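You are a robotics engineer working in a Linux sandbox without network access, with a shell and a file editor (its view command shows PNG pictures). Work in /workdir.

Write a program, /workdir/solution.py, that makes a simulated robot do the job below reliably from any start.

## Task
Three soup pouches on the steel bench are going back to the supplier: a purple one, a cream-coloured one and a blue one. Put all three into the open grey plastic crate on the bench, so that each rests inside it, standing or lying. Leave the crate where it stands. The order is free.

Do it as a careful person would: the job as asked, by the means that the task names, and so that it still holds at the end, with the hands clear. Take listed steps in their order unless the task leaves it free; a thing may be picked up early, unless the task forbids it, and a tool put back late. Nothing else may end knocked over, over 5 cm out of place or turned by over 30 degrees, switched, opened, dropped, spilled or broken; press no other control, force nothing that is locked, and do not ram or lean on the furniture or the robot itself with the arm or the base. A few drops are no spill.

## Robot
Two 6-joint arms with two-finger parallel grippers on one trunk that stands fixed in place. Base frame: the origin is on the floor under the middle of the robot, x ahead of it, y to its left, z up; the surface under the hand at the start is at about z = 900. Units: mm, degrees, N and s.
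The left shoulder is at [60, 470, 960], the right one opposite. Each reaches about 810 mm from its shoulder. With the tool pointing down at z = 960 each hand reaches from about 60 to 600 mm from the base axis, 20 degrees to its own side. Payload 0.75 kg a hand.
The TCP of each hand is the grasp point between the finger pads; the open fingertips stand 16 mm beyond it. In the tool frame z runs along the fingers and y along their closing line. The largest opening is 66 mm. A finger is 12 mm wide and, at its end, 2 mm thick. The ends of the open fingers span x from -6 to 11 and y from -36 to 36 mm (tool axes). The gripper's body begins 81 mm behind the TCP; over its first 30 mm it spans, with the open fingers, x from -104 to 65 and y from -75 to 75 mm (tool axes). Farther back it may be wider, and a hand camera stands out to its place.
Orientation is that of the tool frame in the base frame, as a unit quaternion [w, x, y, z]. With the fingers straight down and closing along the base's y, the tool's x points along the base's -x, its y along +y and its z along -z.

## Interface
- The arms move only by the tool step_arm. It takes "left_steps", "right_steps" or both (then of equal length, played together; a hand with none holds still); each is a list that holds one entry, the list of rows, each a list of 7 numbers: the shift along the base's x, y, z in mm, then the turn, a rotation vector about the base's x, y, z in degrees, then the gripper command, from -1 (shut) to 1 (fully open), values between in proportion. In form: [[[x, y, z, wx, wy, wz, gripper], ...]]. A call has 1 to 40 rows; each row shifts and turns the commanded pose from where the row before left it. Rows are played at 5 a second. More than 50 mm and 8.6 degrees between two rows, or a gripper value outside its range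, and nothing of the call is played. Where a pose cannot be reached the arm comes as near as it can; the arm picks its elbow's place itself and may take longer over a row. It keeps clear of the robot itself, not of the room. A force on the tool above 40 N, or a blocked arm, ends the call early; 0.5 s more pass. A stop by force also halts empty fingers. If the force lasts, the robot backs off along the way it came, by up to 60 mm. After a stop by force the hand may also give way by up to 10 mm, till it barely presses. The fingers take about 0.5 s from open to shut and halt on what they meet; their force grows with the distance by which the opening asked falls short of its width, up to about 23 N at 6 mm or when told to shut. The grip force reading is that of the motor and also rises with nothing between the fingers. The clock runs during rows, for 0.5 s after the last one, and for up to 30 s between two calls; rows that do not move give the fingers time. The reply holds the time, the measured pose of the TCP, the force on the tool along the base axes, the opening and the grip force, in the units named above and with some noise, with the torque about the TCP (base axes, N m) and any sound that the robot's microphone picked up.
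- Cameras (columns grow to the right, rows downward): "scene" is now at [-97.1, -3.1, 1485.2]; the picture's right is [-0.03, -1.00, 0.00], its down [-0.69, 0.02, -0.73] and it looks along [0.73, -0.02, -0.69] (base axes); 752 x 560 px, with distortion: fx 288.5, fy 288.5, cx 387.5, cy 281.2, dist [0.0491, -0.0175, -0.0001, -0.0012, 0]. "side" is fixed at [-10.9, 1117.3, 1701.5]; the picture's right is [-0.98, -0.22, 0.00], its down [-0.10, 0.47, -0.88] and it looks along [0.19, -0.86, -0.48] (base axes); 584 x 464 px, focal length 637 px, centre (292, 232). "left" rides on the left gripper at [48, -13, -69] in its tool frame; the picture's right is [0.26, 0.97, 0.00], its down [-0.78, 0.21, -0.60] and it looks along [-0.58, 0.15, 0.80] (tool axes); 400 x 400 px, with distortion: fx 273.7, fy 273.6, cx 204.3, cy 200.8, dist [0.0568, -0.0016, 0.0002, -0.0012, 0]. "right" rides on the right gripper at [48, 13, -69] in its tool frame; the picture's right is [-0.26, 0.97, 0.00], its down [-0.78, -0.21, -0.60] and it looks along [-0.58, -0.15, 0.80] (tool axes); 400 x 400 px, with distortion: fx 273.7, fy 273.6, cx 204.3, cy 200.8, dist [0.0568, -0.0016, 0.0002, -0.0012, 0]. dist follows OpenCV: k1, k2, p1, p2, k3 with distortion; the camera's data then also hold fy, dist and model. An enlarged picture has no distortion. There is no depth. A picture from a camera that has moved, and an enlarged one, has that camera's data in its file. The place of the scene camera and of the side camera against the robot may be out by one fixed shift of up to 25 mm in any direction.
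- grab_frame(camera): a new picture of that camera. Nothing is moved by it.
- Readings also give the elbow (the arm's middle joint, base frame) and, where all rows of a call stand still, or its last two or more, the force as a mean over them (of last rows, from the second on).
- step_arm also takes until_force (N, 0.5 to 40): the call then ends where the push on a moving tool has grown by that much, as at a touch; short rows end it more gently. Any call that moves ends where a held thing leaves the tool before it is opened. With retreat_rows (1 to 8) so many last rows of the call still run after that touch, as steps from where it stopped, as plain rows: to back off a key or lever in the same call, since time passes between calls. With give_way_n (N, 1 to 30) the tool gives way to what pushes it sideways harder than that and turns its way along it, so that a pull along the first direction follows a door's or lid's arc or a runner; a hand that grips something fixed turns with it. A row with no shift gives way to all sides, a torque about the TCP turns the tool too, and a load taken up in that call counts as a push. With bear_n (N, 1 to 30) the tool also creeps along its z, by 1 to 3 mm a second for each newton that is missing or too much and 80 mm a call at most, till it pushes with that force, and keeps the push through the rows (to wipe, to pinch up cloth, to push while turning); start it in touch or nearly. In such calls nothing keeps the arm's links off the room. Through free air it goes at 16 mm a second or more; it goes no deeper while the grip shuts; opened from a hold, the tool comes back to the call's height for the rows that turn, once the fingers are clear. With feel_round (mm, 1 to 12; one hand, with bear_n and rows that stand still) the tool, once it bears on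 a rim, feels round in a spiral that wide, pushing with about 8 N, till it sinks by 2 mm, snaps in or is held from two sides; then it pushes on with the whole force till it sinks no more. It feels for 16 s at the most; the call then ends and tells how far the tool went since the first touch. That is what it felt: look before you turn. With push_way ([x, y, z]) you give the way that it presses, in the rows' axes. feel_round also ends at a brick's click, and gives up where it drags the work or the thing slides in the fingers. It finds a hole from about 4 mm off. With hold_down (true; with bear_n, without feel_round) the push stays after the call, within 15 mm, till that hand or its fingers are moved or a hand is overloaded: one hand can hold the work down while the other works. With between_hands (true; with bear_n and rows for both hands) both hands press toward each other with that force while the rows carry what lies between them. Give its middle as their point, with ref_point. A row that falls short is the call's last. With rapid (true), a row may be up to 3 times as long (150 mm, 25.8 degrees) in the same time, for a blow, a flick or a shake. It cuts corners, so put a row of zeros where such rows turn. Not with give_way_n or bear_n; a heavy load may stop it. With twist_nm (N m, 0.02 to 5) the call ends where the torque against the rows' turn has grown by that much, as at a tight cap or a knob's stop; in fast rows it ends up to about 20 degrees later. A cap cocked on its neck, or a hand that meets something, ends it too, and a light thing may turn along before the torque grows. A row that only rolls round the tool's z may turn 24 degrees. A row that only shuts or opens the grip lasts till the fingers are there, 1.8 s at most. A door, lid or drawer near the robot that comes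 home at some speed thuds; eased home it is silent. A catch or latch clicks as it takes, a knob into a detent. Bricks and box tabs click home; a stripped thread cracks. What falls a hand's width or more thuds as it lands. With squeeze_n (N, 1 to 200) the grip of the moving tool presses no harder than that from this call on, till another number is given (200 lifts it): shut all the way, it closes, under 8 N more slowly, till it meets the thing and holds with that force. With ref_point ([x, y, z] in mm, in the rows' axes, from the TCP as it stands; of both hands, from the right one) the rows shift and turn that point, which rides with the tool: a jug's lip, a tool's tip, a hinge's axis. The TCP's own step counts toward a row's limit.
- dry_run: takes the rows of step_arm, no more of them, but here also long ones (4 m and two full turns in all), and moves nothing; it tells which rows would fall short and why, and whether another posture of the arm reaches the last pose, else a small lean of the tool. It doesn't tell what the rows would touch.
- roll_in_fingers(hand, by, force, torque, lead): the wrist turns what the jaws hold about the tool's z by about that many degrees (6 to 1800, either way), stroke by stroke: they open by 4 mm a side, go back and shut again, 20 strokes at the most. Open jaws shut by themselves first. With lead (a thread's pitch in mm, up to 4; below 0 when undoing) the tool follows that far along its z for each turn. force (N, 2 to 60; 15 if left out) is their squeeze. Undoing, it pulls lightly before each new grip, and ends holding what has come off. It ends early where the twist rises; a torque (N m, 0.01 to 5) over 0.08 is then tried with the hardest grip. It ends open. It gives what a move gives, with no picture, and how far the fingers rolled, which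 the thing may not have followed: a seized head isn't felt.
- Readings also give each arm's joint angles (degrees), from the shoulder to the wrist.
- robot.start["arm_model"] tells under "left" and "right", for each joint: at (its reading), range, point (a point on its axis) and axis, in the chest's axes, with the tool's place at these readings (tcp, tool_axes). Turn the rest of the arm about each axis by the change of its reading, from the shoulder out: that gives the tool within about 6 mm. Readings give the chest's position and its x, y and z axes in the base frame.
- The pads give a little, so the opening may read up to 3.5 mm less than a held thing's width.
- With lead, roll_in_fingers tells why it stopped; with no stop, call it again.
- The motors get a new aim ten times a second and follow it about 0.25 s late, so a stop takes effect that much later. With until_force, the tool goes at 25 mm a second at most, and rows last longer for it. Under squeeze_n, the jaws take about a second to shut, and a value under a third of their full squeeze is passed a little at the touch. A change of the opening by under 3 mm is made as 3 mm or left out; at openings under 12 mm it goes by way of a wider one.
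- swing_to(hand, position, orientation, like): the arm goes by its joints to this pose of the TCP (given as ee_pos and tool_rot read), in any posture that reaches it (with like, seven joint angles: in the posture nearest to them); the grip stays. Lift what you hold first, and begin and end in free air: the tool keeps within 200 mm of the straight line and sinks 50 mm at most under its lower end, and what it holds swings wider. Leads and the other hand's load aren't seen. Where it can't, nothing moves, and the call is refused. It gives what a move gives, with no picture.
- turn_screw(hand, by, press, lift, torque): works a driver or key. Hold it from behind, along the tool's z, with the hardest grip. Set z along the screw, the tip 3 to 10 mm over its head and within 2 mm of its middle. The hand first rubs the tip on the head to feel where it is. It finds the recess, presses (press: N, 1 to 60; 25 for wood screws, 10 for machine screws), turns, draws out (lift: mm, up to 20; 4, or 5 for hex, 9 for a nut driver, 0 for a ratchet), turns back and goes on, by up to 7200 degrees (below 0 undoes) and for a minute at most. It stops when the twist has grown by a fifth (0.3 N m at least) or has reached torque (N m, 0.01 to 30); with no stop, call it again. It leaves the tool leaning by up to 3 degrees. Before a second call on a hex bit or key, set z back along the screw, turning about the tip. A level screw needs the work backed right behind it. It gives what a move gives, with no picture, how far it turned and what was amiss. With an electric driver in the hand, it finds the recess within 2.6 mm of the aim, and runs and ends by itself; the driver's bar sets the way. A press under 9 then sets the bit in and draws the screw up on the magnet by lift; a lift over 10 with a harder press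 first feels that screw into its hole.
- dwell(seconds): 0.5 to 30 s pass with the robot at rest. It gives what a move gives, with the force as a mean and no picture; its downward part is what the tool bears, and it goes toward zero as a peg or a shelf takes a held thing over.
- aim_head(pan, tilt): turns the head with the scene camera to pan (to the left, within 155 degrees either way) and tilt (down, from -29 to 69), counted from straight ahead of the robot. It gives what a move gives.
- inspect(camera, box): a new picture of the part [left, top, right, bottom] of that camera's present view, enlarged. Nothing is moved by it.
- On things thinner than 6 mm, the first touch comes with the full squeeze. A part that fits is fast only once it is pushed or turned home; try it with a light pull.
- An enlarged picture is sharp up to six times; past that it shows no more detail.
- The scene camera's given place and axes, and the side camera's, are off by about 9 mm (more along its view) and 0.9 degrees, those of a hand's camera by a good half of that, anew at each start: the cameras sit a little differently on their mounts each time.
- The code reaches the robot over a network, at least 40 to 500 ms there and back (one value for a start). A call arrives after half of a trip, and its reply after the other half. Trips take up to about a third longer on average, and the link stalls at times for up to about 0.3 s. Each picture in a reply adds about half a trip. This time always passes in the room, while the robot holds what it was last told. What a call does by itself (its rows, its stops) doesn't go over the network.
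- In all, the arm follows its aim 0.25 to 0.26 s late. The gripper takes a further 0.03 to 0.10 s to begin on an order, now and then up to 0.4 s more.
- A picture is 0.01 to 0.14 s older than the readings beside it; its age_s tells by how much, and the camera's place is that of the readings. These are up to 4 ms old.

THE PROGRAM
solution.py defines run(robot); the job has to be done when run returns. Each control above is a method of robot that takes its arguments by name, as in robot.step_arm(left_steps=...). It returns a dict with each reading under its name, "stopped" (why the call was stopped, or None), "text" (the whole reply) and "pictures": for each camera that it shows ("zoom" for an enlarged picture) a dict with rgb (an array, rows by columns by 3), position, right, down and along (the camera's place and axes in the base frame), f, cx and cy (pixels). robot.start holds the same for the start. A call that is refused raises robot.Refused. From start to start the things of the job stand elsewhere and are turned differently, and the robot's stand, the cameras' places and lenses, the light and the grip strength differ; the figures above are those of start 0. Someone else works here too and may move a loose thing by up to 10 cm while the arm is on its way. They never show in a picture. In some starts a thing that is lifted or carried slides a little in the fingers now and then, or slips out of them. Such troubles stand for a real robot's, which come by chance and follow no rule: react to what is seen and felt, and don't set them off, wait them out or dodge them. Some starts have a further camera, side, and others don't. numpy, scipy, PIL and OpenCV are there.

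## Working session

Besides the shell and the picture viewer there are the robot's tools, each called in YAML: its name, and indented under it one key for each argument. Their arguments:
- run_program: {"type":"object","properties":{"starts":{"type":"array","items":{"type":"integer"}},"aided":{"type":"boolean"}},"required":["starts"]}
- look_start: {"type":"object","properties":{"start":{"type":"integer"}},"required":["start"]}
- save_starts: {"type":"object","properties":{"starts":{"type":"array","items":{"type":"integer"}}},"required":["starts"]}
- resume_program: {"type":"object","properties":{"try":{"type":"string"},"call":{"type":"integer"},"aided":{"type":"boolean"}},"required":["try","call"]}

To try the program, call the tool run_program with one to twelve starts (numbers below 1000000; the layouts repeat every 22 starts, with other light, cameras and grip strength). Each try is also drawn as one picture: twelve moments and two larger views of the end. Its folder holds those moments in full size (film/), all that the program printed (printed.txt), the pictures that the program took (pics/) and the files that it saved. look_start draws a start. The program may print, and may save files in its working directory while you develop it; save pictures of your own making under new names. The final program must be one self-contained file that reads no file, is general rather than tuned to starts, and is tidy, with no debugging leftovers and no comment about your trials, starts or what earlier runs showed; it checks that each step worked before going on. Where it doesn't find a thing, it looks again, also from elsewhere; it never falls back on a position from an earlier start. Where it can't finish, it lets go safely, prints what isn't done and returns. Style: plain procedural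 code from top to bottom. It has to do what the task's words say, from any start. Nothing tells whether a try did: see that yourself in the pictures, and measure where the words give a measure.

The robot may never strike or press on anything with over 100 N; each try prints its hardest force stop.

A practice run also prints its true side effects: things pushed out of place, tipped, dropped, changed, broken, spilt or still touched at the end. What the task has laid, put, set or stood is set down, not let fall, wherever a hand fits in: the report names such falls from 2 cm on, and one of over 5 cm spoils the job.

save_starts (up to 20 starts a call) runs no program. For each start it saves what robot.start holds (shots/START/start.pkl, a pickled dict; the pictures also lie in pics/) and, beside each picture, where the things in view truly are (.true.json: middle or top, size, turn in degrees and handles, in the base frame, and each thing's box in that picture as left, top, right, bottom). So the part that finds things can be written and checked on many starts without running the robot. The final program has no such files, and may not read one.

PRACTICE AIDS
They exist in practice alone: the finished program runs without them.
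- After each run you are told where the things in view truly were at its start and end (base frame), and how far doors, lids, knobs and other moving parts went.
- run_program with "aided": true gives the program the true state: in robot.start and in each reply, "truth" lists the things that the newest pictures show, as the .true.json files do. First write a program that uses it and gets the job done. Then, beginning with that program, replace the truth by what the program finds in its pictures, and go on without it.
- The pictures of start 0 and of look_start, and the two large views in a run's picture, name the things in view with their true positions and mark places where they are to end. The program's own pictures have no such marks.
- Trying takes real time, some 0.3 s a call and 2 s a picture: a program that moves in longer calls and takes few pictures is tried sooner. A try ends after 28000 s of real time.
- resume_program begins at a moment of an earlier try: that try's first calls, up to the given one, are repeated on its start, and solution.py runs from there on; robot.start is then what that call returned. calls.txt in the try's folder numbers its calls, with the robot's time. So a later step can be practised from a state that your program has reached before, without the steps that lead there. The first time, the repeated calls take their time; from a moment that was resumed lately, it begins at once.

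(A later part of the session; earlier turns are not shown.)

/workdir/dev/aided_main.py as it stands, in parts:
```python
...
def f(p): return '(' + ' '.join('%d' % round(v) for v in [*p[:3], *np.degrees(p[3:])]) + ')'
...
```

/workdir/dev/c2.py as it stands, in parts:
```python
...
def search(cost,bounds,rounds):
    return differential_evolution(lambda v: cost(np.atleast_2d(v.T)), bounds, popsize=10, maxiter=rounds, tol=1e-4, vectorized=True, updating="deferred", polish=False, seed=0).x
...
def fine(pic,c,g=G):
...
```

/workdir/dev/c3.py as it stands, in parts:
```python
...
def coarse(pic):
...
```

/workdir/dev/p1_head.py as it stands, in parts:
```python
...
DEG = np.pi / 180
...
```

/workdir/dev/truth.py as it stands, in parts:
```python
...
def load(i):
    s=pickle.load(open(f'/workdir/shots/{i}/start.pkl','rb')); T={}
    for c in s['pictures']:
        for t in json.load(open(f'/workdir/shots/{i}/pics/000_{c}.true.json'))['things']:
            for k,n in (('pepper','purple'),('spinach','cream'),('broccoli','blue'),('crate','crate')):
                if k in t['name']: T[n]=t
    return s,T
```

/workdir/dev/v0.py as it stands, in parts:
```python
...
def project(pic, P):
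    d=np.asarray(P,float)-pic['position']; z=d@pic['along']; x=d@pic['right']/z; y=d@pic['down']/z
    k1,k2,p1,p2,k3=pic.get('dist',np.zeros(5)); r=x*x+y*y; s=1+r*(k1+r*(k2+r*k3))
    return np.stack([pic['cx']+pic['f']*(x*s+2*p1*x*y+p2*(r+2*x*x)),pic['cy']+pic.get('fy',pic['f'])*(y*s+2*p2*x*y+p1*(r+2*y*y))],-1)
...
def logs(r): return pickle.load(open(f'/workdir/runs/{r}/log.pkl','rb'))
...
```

View /workdir/dev/m0.png

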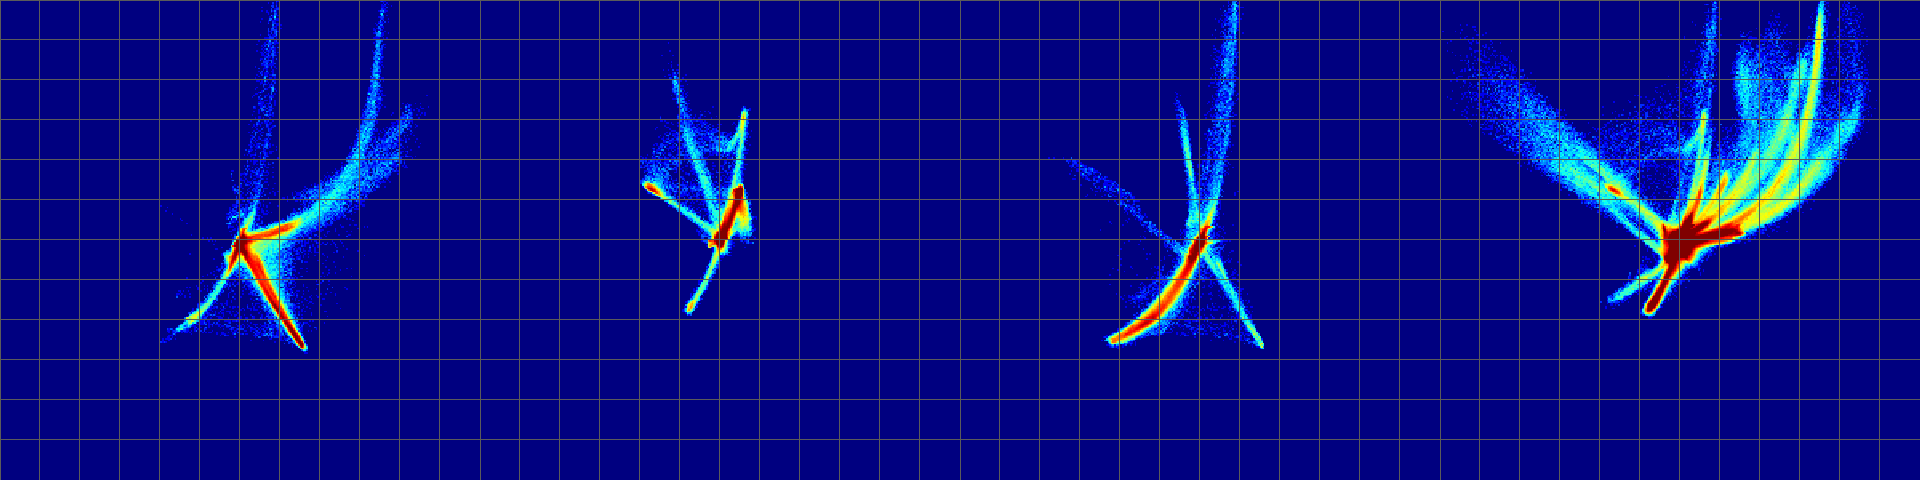

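```bash
cd /workdir && cat > dev/k1.py <<'E'
import sys; sys.path.insert(0,'dev')
from c3 import *
from scipy.spatial.transform import Rotation
SIZE={"purple": (160.0, 200.0), "cream": (160.0, 200.0), "blue": (130.0, 186.0)}
COL={'purple':(1.35,1,1.68),'cream':(1.105,1,0.77),'blue':(0.64,1,1.65)}
def likeness(pic,name,full=0.6):
    rgb=cv2.GaussianBlur(pic['rgb'].astype(np.float32),None,0.7)+12
    rgb/=np.median((rgb/rgb[...,1:2])[(rgb[...,1]>70)&(rgb.max(-1)<255)],0)
    c=rgb/rgb.mean(-1,keepdims=True)-1; ref=np.array(COL[name])/np.mean(COL[name])-1; n=np.linalg.norm(ref)
    t=c@ref/n; e=np.linalg.norm(c-t[...,None]*ref/n,axis=-1)
    return (np.clip((t/n-0.1)/full,0,1)*np.exp(-(e/(0.02+0.2*abs(t)))**4/2)*np.clip((1.5-t/n)*4,0,1)).astype(np.float32)
SH=[0.91,0.93,0.97,0.8,0.95,0.8,0.45,1.0,1.0]
def shape(name,sh=SH):
    L,H=SIZE[name]; lv=[0,0.1,0.3,0.55,0.8,1]; t=np.linspace(-1,1,9)
    ln=np.interp(lv,[0,0.3,0.8,1],[*sh[:3],sh[7]]); th=[sh[3],1,sh[4],sh[5],sh[6],0]
    return np.array([[x*l*L/2,s*w*28.5*(1-x*x),z*H*sh[8]] for z,l,w in zip(lv,ln,th) for x in t for s in(-1,1)])
def placed(S,v):
    c,s=np.cos(v[:,3:4]),np.sin(v[:,3:4])
    return np.stack([v[:,:1]+c*S[:,0]-s*S[:,1],v[:,1:2]+s*S[:,0]+c*S[:,1],v[:,2:3]+S[:,2]],-1)
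def outline(uv,n=96):
    h=cv2.convexHull(uv.astype(np.float32))[:,0]; h=np.vstack([h,h[:1]]); d=np.diff(h,axis=0); l=np.hypot(*d.T); m=np.append(0,np.cumsum(l))
    at=(np.arange(n)+0.5)/n*m[-1]; k=np.searchsorted(m,at)-1; t=d[k]/l[k,None]
    return h[k]+t*(at-m[k])[:,None],t[:,::-1]*[1,-1],m[-1]
def look(img,uv): return cv2.remap(img,uv.astype(np.float32),None,cv2.INTER_LINEAR)
def contrast(m,pic,S,v,d):
    O=[outline(u) for u in project(pic,placed(S,v))]; p=np.array([o[0] for o in O]); n=np.array([o[1] for o in O]); l=np.array([o[2] for o in O])
    return (look(m,p-d*n)-look(m,p+d*n)).mean(1),l
def fixed(pic,v):
    Rm=Rotation.from_rotvec([-v[4],-v[5],0]).as_matrix()
    return {**pic,'position':pic['position']-[0,0,v[3]],**{k:Rm@pic[k] for k in('right','down','along')}}
def fit(pic,name,guess,span,sh=SH,rounds=40,m=None):
    S=shape(name,sh); px=pic['f']/((guess[:3]+[0,0,100]-pic['position'])@pic['along'])
    m=likeness(pic,name) if m is None else m
    soft=[(cv2.GaussianBlur(m,None,s*px),s*px*1.3) for s in (1.5,4,10)]
    def cost(u):
        O=[outline(q) for q in project(pic,placed(S,guess+u))]; p=np.array([o[0] for o in O]); n=np.array([o[1] for o in O]); l=np.array([o[2] for o in O])/px/600
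        return -l*sum((look(g,p-d*n)-look(g,p+d*n)).mean(1) for g,d in soft)/3
    span=np.maximum(span,1e-6); u=search(cost,list(zip(-span,span)),rounds)
    return guess+u,-cost(u[None])[0]
def draw(pic,name,v,sh=SH,col=(0,255,0),im=None):
    im=pic['rgb'][:,:,::-1].copy() if im is None else im
    h=cv2.convexHull(project(pic,placed(shape(name,sh),v[None]))[0].astype(np.float32)); cv2.polylines(im,[np.int32(h*16)],True,col,1,cv2.LINE_AA,4); return im
def true_place(t): return np.array([*t['centre'][:2],t['foot_top_z'][0],t['yaw']*DEG])
def crate_of(pic):
    F=[fine(pic,c,G)[:2] for c in coarse(pic)]; return F[np.argmax([f[1].mean() for f in F])][0]
def mont(ims,cols,out='dev/m0.png'):
    while len(ims)%cols: ims.append(ims[0]*0)
    cv2.imwrite(out,np.vstack([np.hstack(ims[i:i+cols]) for i in range(0,len(ims),cols)]))
if __name__=='__main__':
  ims=[];mm=[];D=[]
  for r in R:
    L=logs(r); cv=crate_of(L[0]['pic']); print(r,'crate',np.round(cv[:2]-L[0]['truth']['crate']['centre'][:2]))
    for e in L:
        if e['tag']!='zoom': continue
        n=e['name']; pic=fixed(e['pic'],cv); t=true_place(e['truth'][n]); t0=time.time()
        v,sc=fit(pic,n,t,np.array([40,40,0,90*DEG])); D.append((pic,n,v))
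        print('  ',n,np.round(v[:2]-t[:2]),round(((v[3]-t[3])/DEG+90)%180-90,1),'%.2f %.1fs'%(sc,time.time()-t0))
        ims.append(draw(pic,n,v)[:560,176:576]); mm.append(cv2.cvtColor(np.uint8(likeness(pic,n)*255),8)[:560,176:576])
  ims=[cv2.resize(i,(320,448),interpolation=3) for i in ims]; mont(ims,6); mont([cv2.resize(i,(240,336),interpolation=3) for i in mm],6,'dev/m1.png'); pickle.dump(D,open('dev/D.pkl','wb'))
E
python3 dev/k1.py
```

```text
006_start4 crate [6. 9.]
   purple [1. 9.] 1.8 0.40 0.2s
   cream [15.  4.] 2.2 0.50 0.2s
   blue [-5.  6.] 0.3 0.38 0.2s
006_start10 crate [-1.  1.]
   purple [16.  9.] 6.2 0.23 0.2s
   cream [-1. -4.] 1.5 0.37 0.2s
   blue [2. 7.] -0.4 0.33 0.2s
007_start0 crate [ 4. -7.]
   purple [ 5. -5.] -0.2 0.50 0.2s
   cream [ 4. -8.] 1.4 0.30 0.2s
   blue [ 7. -3.] -0.3 0.28 0.2s
007_start1 crate [ 3. -1.]
   purple [-36. -14.] 4.3 0.19 0.2s
   cream [10. -7.] -0.0 0.30 0.2s
   blue [0. 3.] -0.2 0.28 0.2s
007_start3 crate [5. 1.]
   purple [-5. -4.] -0.7 0.18 0.2s
   cream [15. -6.] -2.6 0.43 0.2s
   blue [-5. -2.] 1.2 0.38 0.2s
007_start26 crate [14. -2.]
   purple [-3. -7.] 1.5 0.36 0.2s
   cream [17. -6.] 1.3 0.50 0.2s
   blue [12. -3.] -0.7 0.36 0.2s
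```

View /workdir/dev/m0.png

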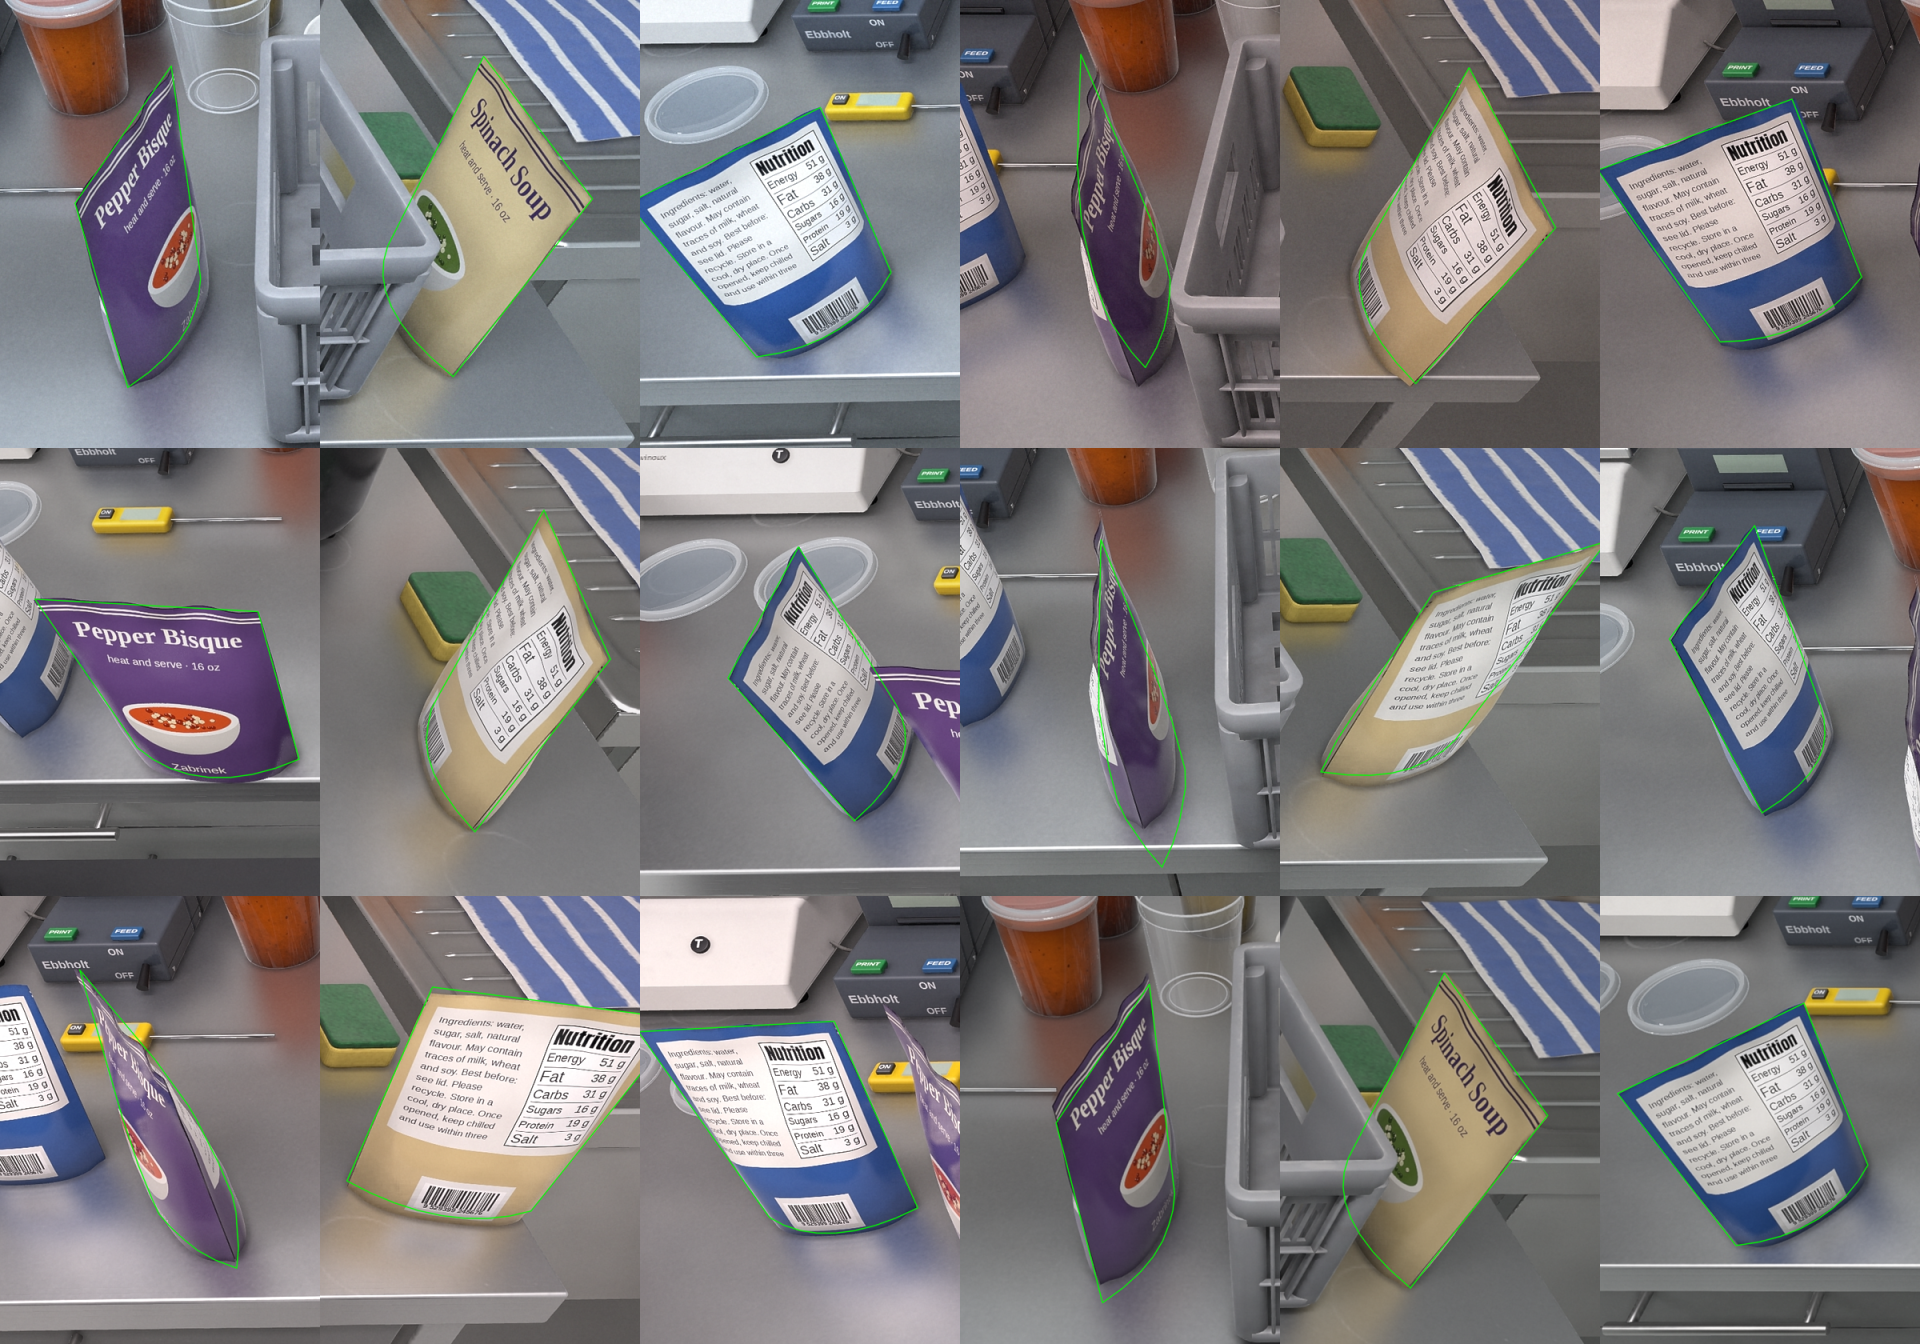

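View /workdir/dev/m1.png

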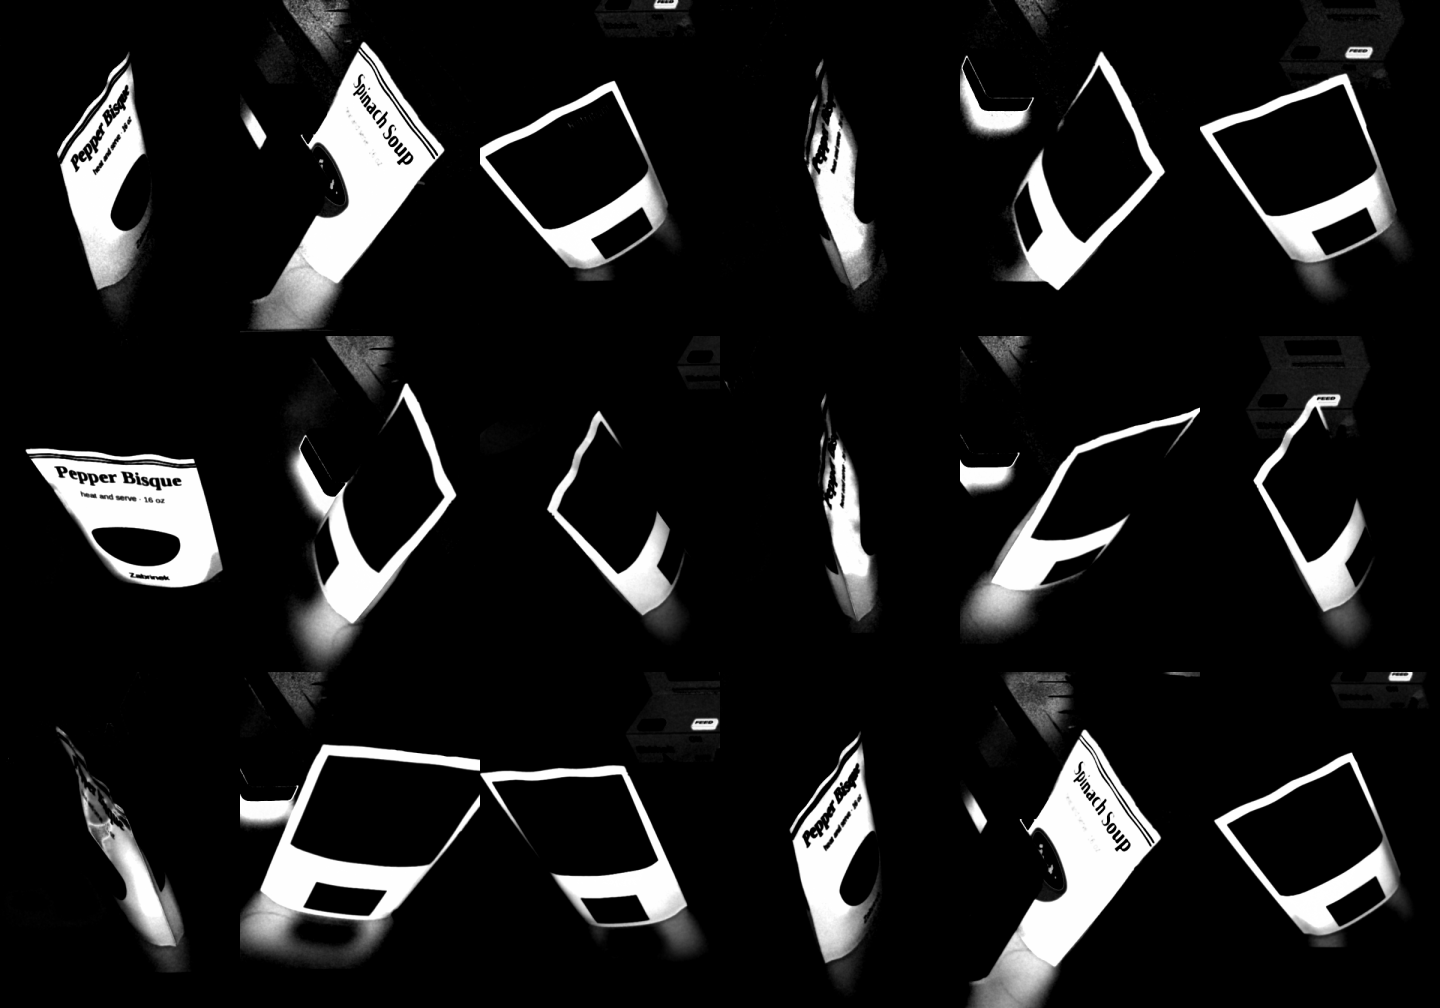

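```bash
cd /workdir && cat > dev/k2.py <<'E'
import sys; sys.path.insert(0,'dev')
from k1 import *
def prep(pic,name,at):
    px=pic['f']/((at[:3]+[0,0,100]-pic['position'])@pic['along'])
    m=likeness(pic,name,0.4); tone=np.log(pic['rgb'].astype(np.float32)+20)
    s=max(0.8*px,0.7)
    return px,[(cv2.GaussianBlur(m,None,s*px),s*px*1.3) for s in (2,6)],cv2.GaussianBlur(tone,None,s),1.6*s
def terms(pic,P,S,v):
    px,soft,tone,d=P
    O=[outline(q) for q in project(pic,placed(S,v))]; p=np.array([o[0] for o in O]); n=np.array([o[1] for o in O]); l=np.array([o[2] for o in O])/px/600
    col=sum((look(g,p-e*n)-look(g,p+e*n)).mean(1) for g,e in soft)/2
    t=n[...,::-1]*[1,-1]
    ac=np.linalg.norm(look(tone,p-d*n)-look(tone,p+d*n),axis=-1); al=np.linalg.norm(look(tone,p-d*t)-look(tone,p+d*t),axis=-1)
    return col,(np.maximum(ac-al,0)/(ac+0.12)).mean(1),l
def fit2(pic,name,guess,span,sh,P=None,rounds=50,w=1):
    S=shape(name,sh); P=P or prep(pic,name,guess)
    def cost(u):
        c,e,l=terms(pic,P,S,guess+u); return -(c+w*e)*l**0.5
    span=np.maximum(span,1e-6); u=search(cost,list(zip(-span,span)),rounds)
    return guess+u,np.array(terms(pic,P,S,(guess+u)[None]))[:,0]
if __name__=='__main__':
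    D=pickle.load(open('dev/D.pkl','rb')); sh=np.array(SH); PP=[prep(p,n,v) for p,n,v in D]; V=[v for _,_,v in D]
    for it in range(3):
        V=[fit2(p,n,v,np.array([40,40,0,20*DEG]) if it==0 else np.array([8,8,0,5*DEG]),sh,P)[0] for (p,n,_),v,P in zip(D,V,PP)]
        def c(q): return -np.mean([terms(p,P,shape(n,[*q,1,1]),v[None])[1][0] for (p,n,_),v,P in zip(D,V,PP)])
        o=minimize(c,sh[:7],method='Powell',bounds=[(.8,1.02)]*3+[(.6,1.2),(.7,1.2),(.5,1.1),(.1,.8)],options=dict(xtol=1e-2,ftol=1e-3)); sh[:7]=o.x; print(sh.round(2),o.fun)
    mont([cv2.resize(draw(p,n,v,sh)[:560,176:576],(320,448),interpolation=3) for (p,n,_),v in zip(D,V)],6)
    k=0
    for r in R:
        for e in logs(r):
            if e['tag']=='zoom':
                t=true_place(e['truth'][e['name']]); v=V[k]; print(r,e['name'],np.round(v[:2]-t[:2]),round(((v[3]-t[3])/DEG+90)%180-90,1),np.round(terms(D[k][0],PP[k],shape(e['name'],sh),v[None]),2).ravel()); k+=1
E
python3 dev/k2.py
```

```text
[0.91 0.94 0.97 0.82 0.82 0.84 0.27 1.   1.  ] -0.56799585
[0.91 0.93 0.95 0.83 0.82 0.84 0.36 1.   1.  ] -0.5710666
[0.91 0.94 0.97 0.83 0.82 0.84 0.27 1.   1.  ] -0.5713353
006_start4 purple [0. 9.] 1.1 [0.49 0.58 0.91]
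006_start4 cream [16.  4.] 1.7 [0.5  0.46 1.  ]
006_start4 blue [-5.  5.] 0.6 [0.45 0.72 0.95]
006_start10 purple [9. 6.] 2.6 [0.29 0.47 0.88]
006_start10 cream [-3. -3.] 0.9 [0.37 0.51 0.97]
006_start10 blue [-0.  5.] -2.1 [0.36 0.6  0.98]
007_start0 purple [ 1. -8.] -0.5 [0.51 0.64 0.95]
007_start0 cream [ 3. -6.] 0.8 [0.3  0.54 0.95]
007_start0 blue [ 6. -3.] -1.0 [0.39 0.59 0.86]
007_start1 purple [-17.  -5.] 0.1 [0.23 0.52 0.84]
007_start1 cream [ 8. -6.] 0.9 [0.27 0.48 1.01]
007_start1 blue [-1.  1.] -1.1 [0.36 0.59 0.85]
007_start3 purple [-19. -11.] -1.1 [0.23 0.46 0.9 ]
007_start3 cream [12. -4.] -1.3 [0.39 0.65 1.15]
007_start3 blue [-4. -2.] 1.2 [0.43 0.69 0.98]
007_start26 purple [13. -2.] 0.0 [0.48 0.58 0.89]
007_start26 cream [17. -5.] 0.8 [0.5  0.48 1.  ]
007_start26 blue [12. -4.] -0.5 [0.45 0.72 0.95]
```

View /workdir/dev/m0.png

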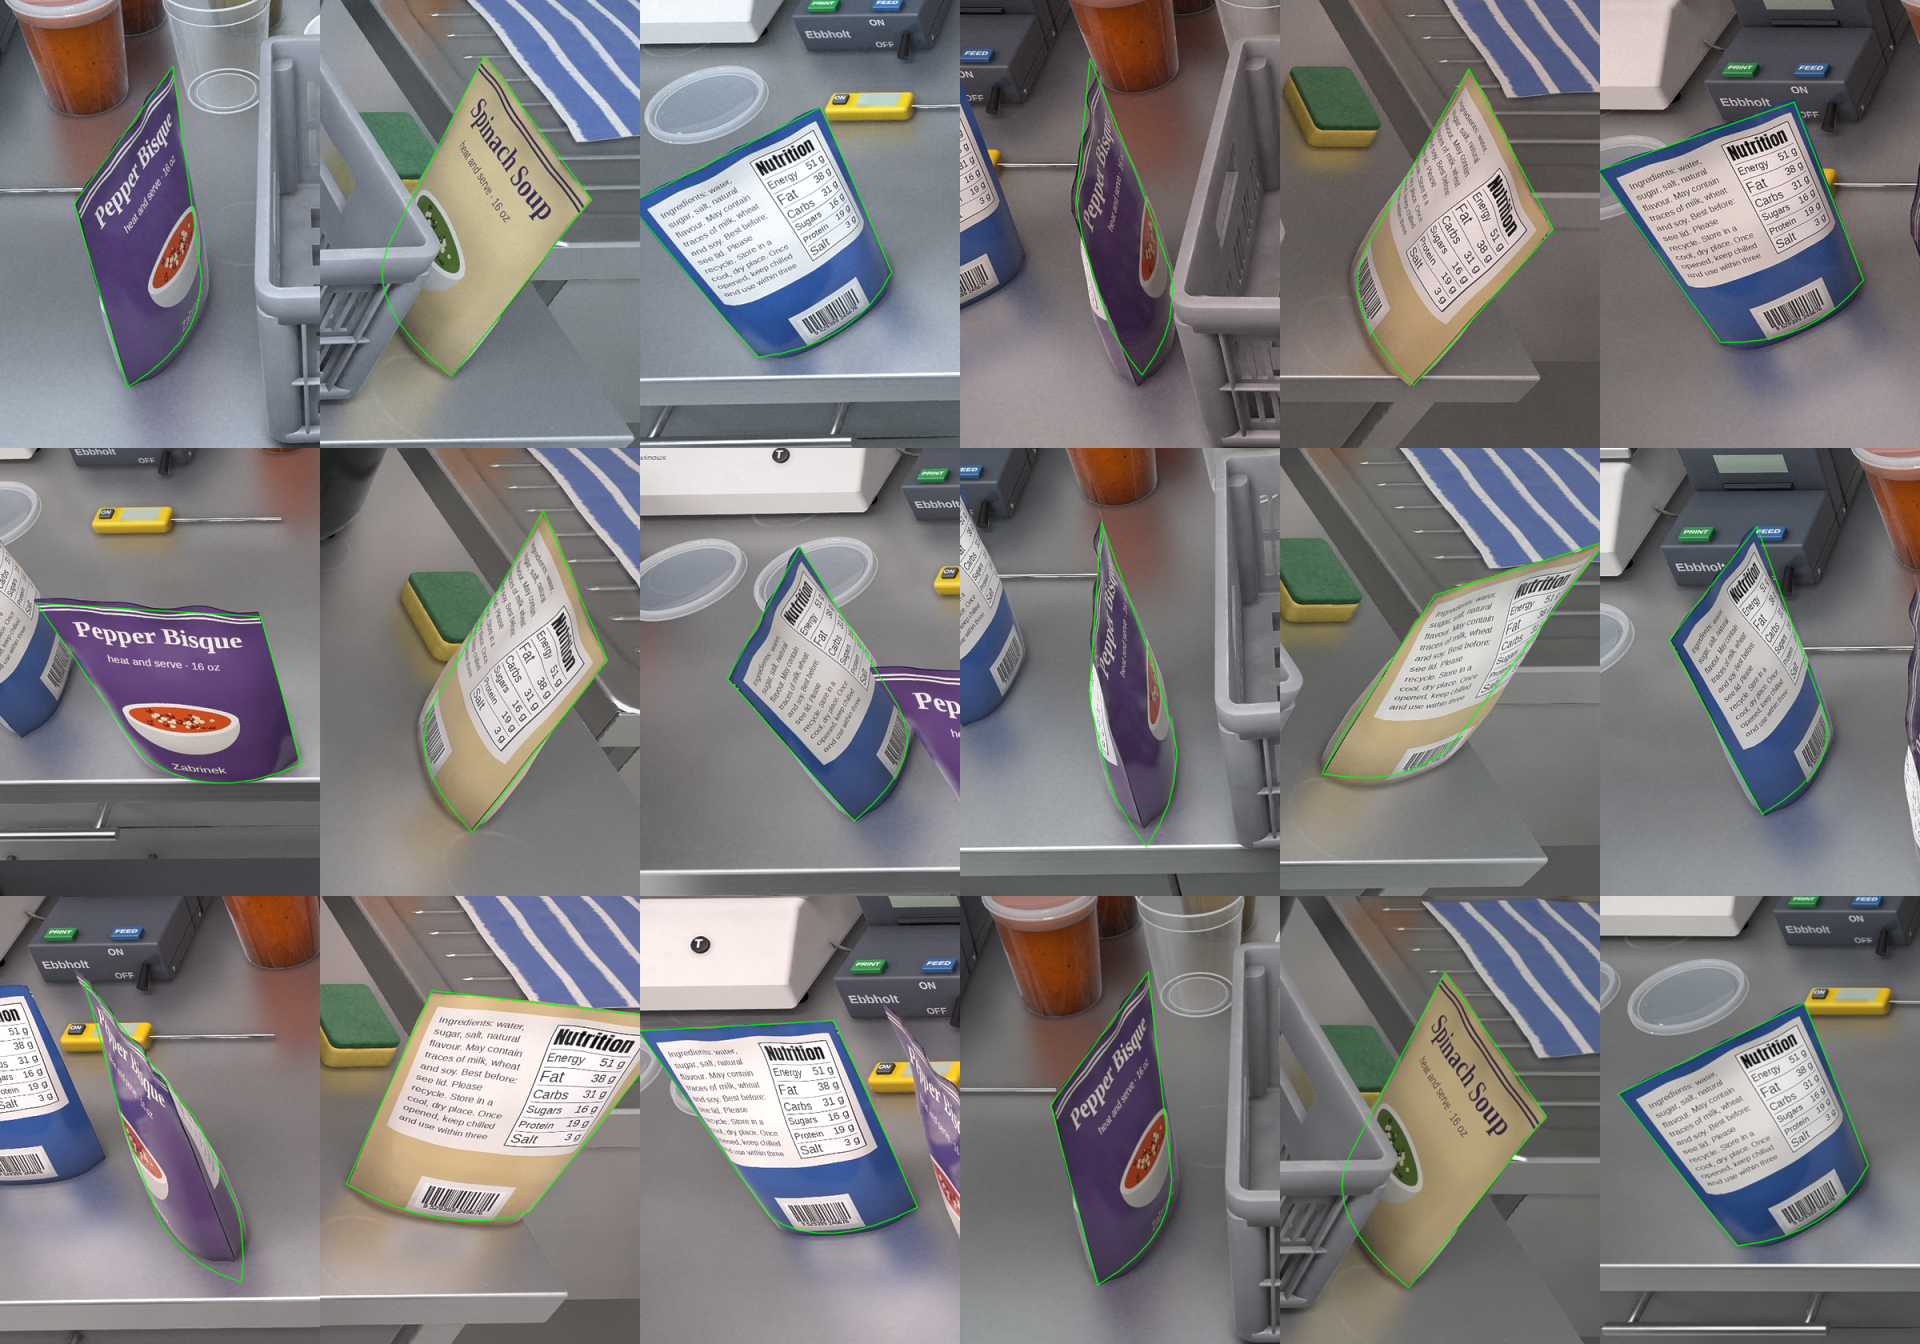

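```bash
cd /workdir && cat > dev/k3.py <<'E'
import sys; sys.path.insert(0,'dev')
from k2 import *
def shape3(name,q):
    L,H=SIZE[name]; lv=np.array([0,0.1,0.25,0.45,0.65,0.8,1]); t=np.array([-1,-.9,-.75,-.5,-.25,0,.25,.5,.75,.9,1])
    ln=np.interp(lv,[0,0.3,0.8,1],[*q[:3],1]); th=[*q[3:9],0]
    return np.array([[x*l*L/2,s*w*28.5*(1-abs(x)**q[9])**q[10],z*H] for z,l,w in zip(lv,ln,th) for x in t for s in(-1,1)])
def draw3(pic,S,v,im=None,col=(0,255,0)):
    im=pic['rgb'][:,:,::-1].copy() if im is None else im
    h=cv2.convexHull(project(pic,placed(S,v[None]))[0].astype(np.float32)); cv2.polylines(im,[np.int32(h*16)],True,col,1,cv2.LINE_AA,4); return im
if __name__=='__main__':
    D=pickle.load(open('dev/D.pkl','rb')); V=[]; off=np.array([[1,9],[1,4],[3,-6],[2,0],[0,-2],[13,-3]]); k=0
    for j,r in enumerate(R):
        for e in logs(r):
            if e['tag']=='zoom':
                t=true_place(e['truth'][e['name']]); t[:2]+=off[j]; V.append(t)
    PP=[prep(p,n,v) for p,n,v in D]; V0=[v.copy() for v in V]
    q=np.array([.91,.94,.97,1,1.1,1.1,.95,.7,.4,2,.8])
    edge=[3,9,12]
    for it in range(3):
        for i,((p,n,_),P) in enumerate(zip(D,PP)):
            S=shape3(n,q); sp=np.array([5,5,1e-6,3*DEG]) if i in edge else np.array([16,12,1e-6,3*DEG])
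            V[i]=V0[i]+search(lambda u:-sum(terms(p,P,S,V0[i]+u)[:2]),list(zip(-sp,sp)),30)
        def c(qs):
            return np.array([-np.mean([terms(p,P,shape3(n,q),v[None])[1][0]*(3 if i in edge else 1) for i,((p,n,_),v,P) in enumerate(zip(D,V,PP))]) for q in qs])
        b=[(.86,1)]*3+[(.8,1.25),(.9,1.25),(.9,1.25),(.8,1.2),(.5,1),(.2,.7),(1.5,3),(.5,1.2)]
        o=differential_evolution(lambda v:c(np.atleast_2d(v.T)),b,popsize=4,maxiter=25,vectorized=True,updating='deferred',polish=False,x0=q,seed=0); q=o.x; print(q.round(2),o.fun,flush=True)
    mont([cv2.resize(draw3(D[i][0],shape3(D[i][1],q),V[i])[:560,176:576],(480,672),interpolation=2) for i in (3,9,12,0,7,10,11,8)],4)
E
python3 dev/k3.py
```

```text
[0.9  0.92 0.99 1.01 1.03 1.06 0.89 0.67 0.37 2.39 0.81] -0.7168056964874268
[0.9  0.92 0.99 1.01 1.03 1.06 0.89 0.67 0.37 2.39 0.81] -0.732341468334198
[0.9  0.92 0.99 1.01 1.03 1.06 0.89 0.67 0.37 2.39 0.81] -0.732341468334198
```

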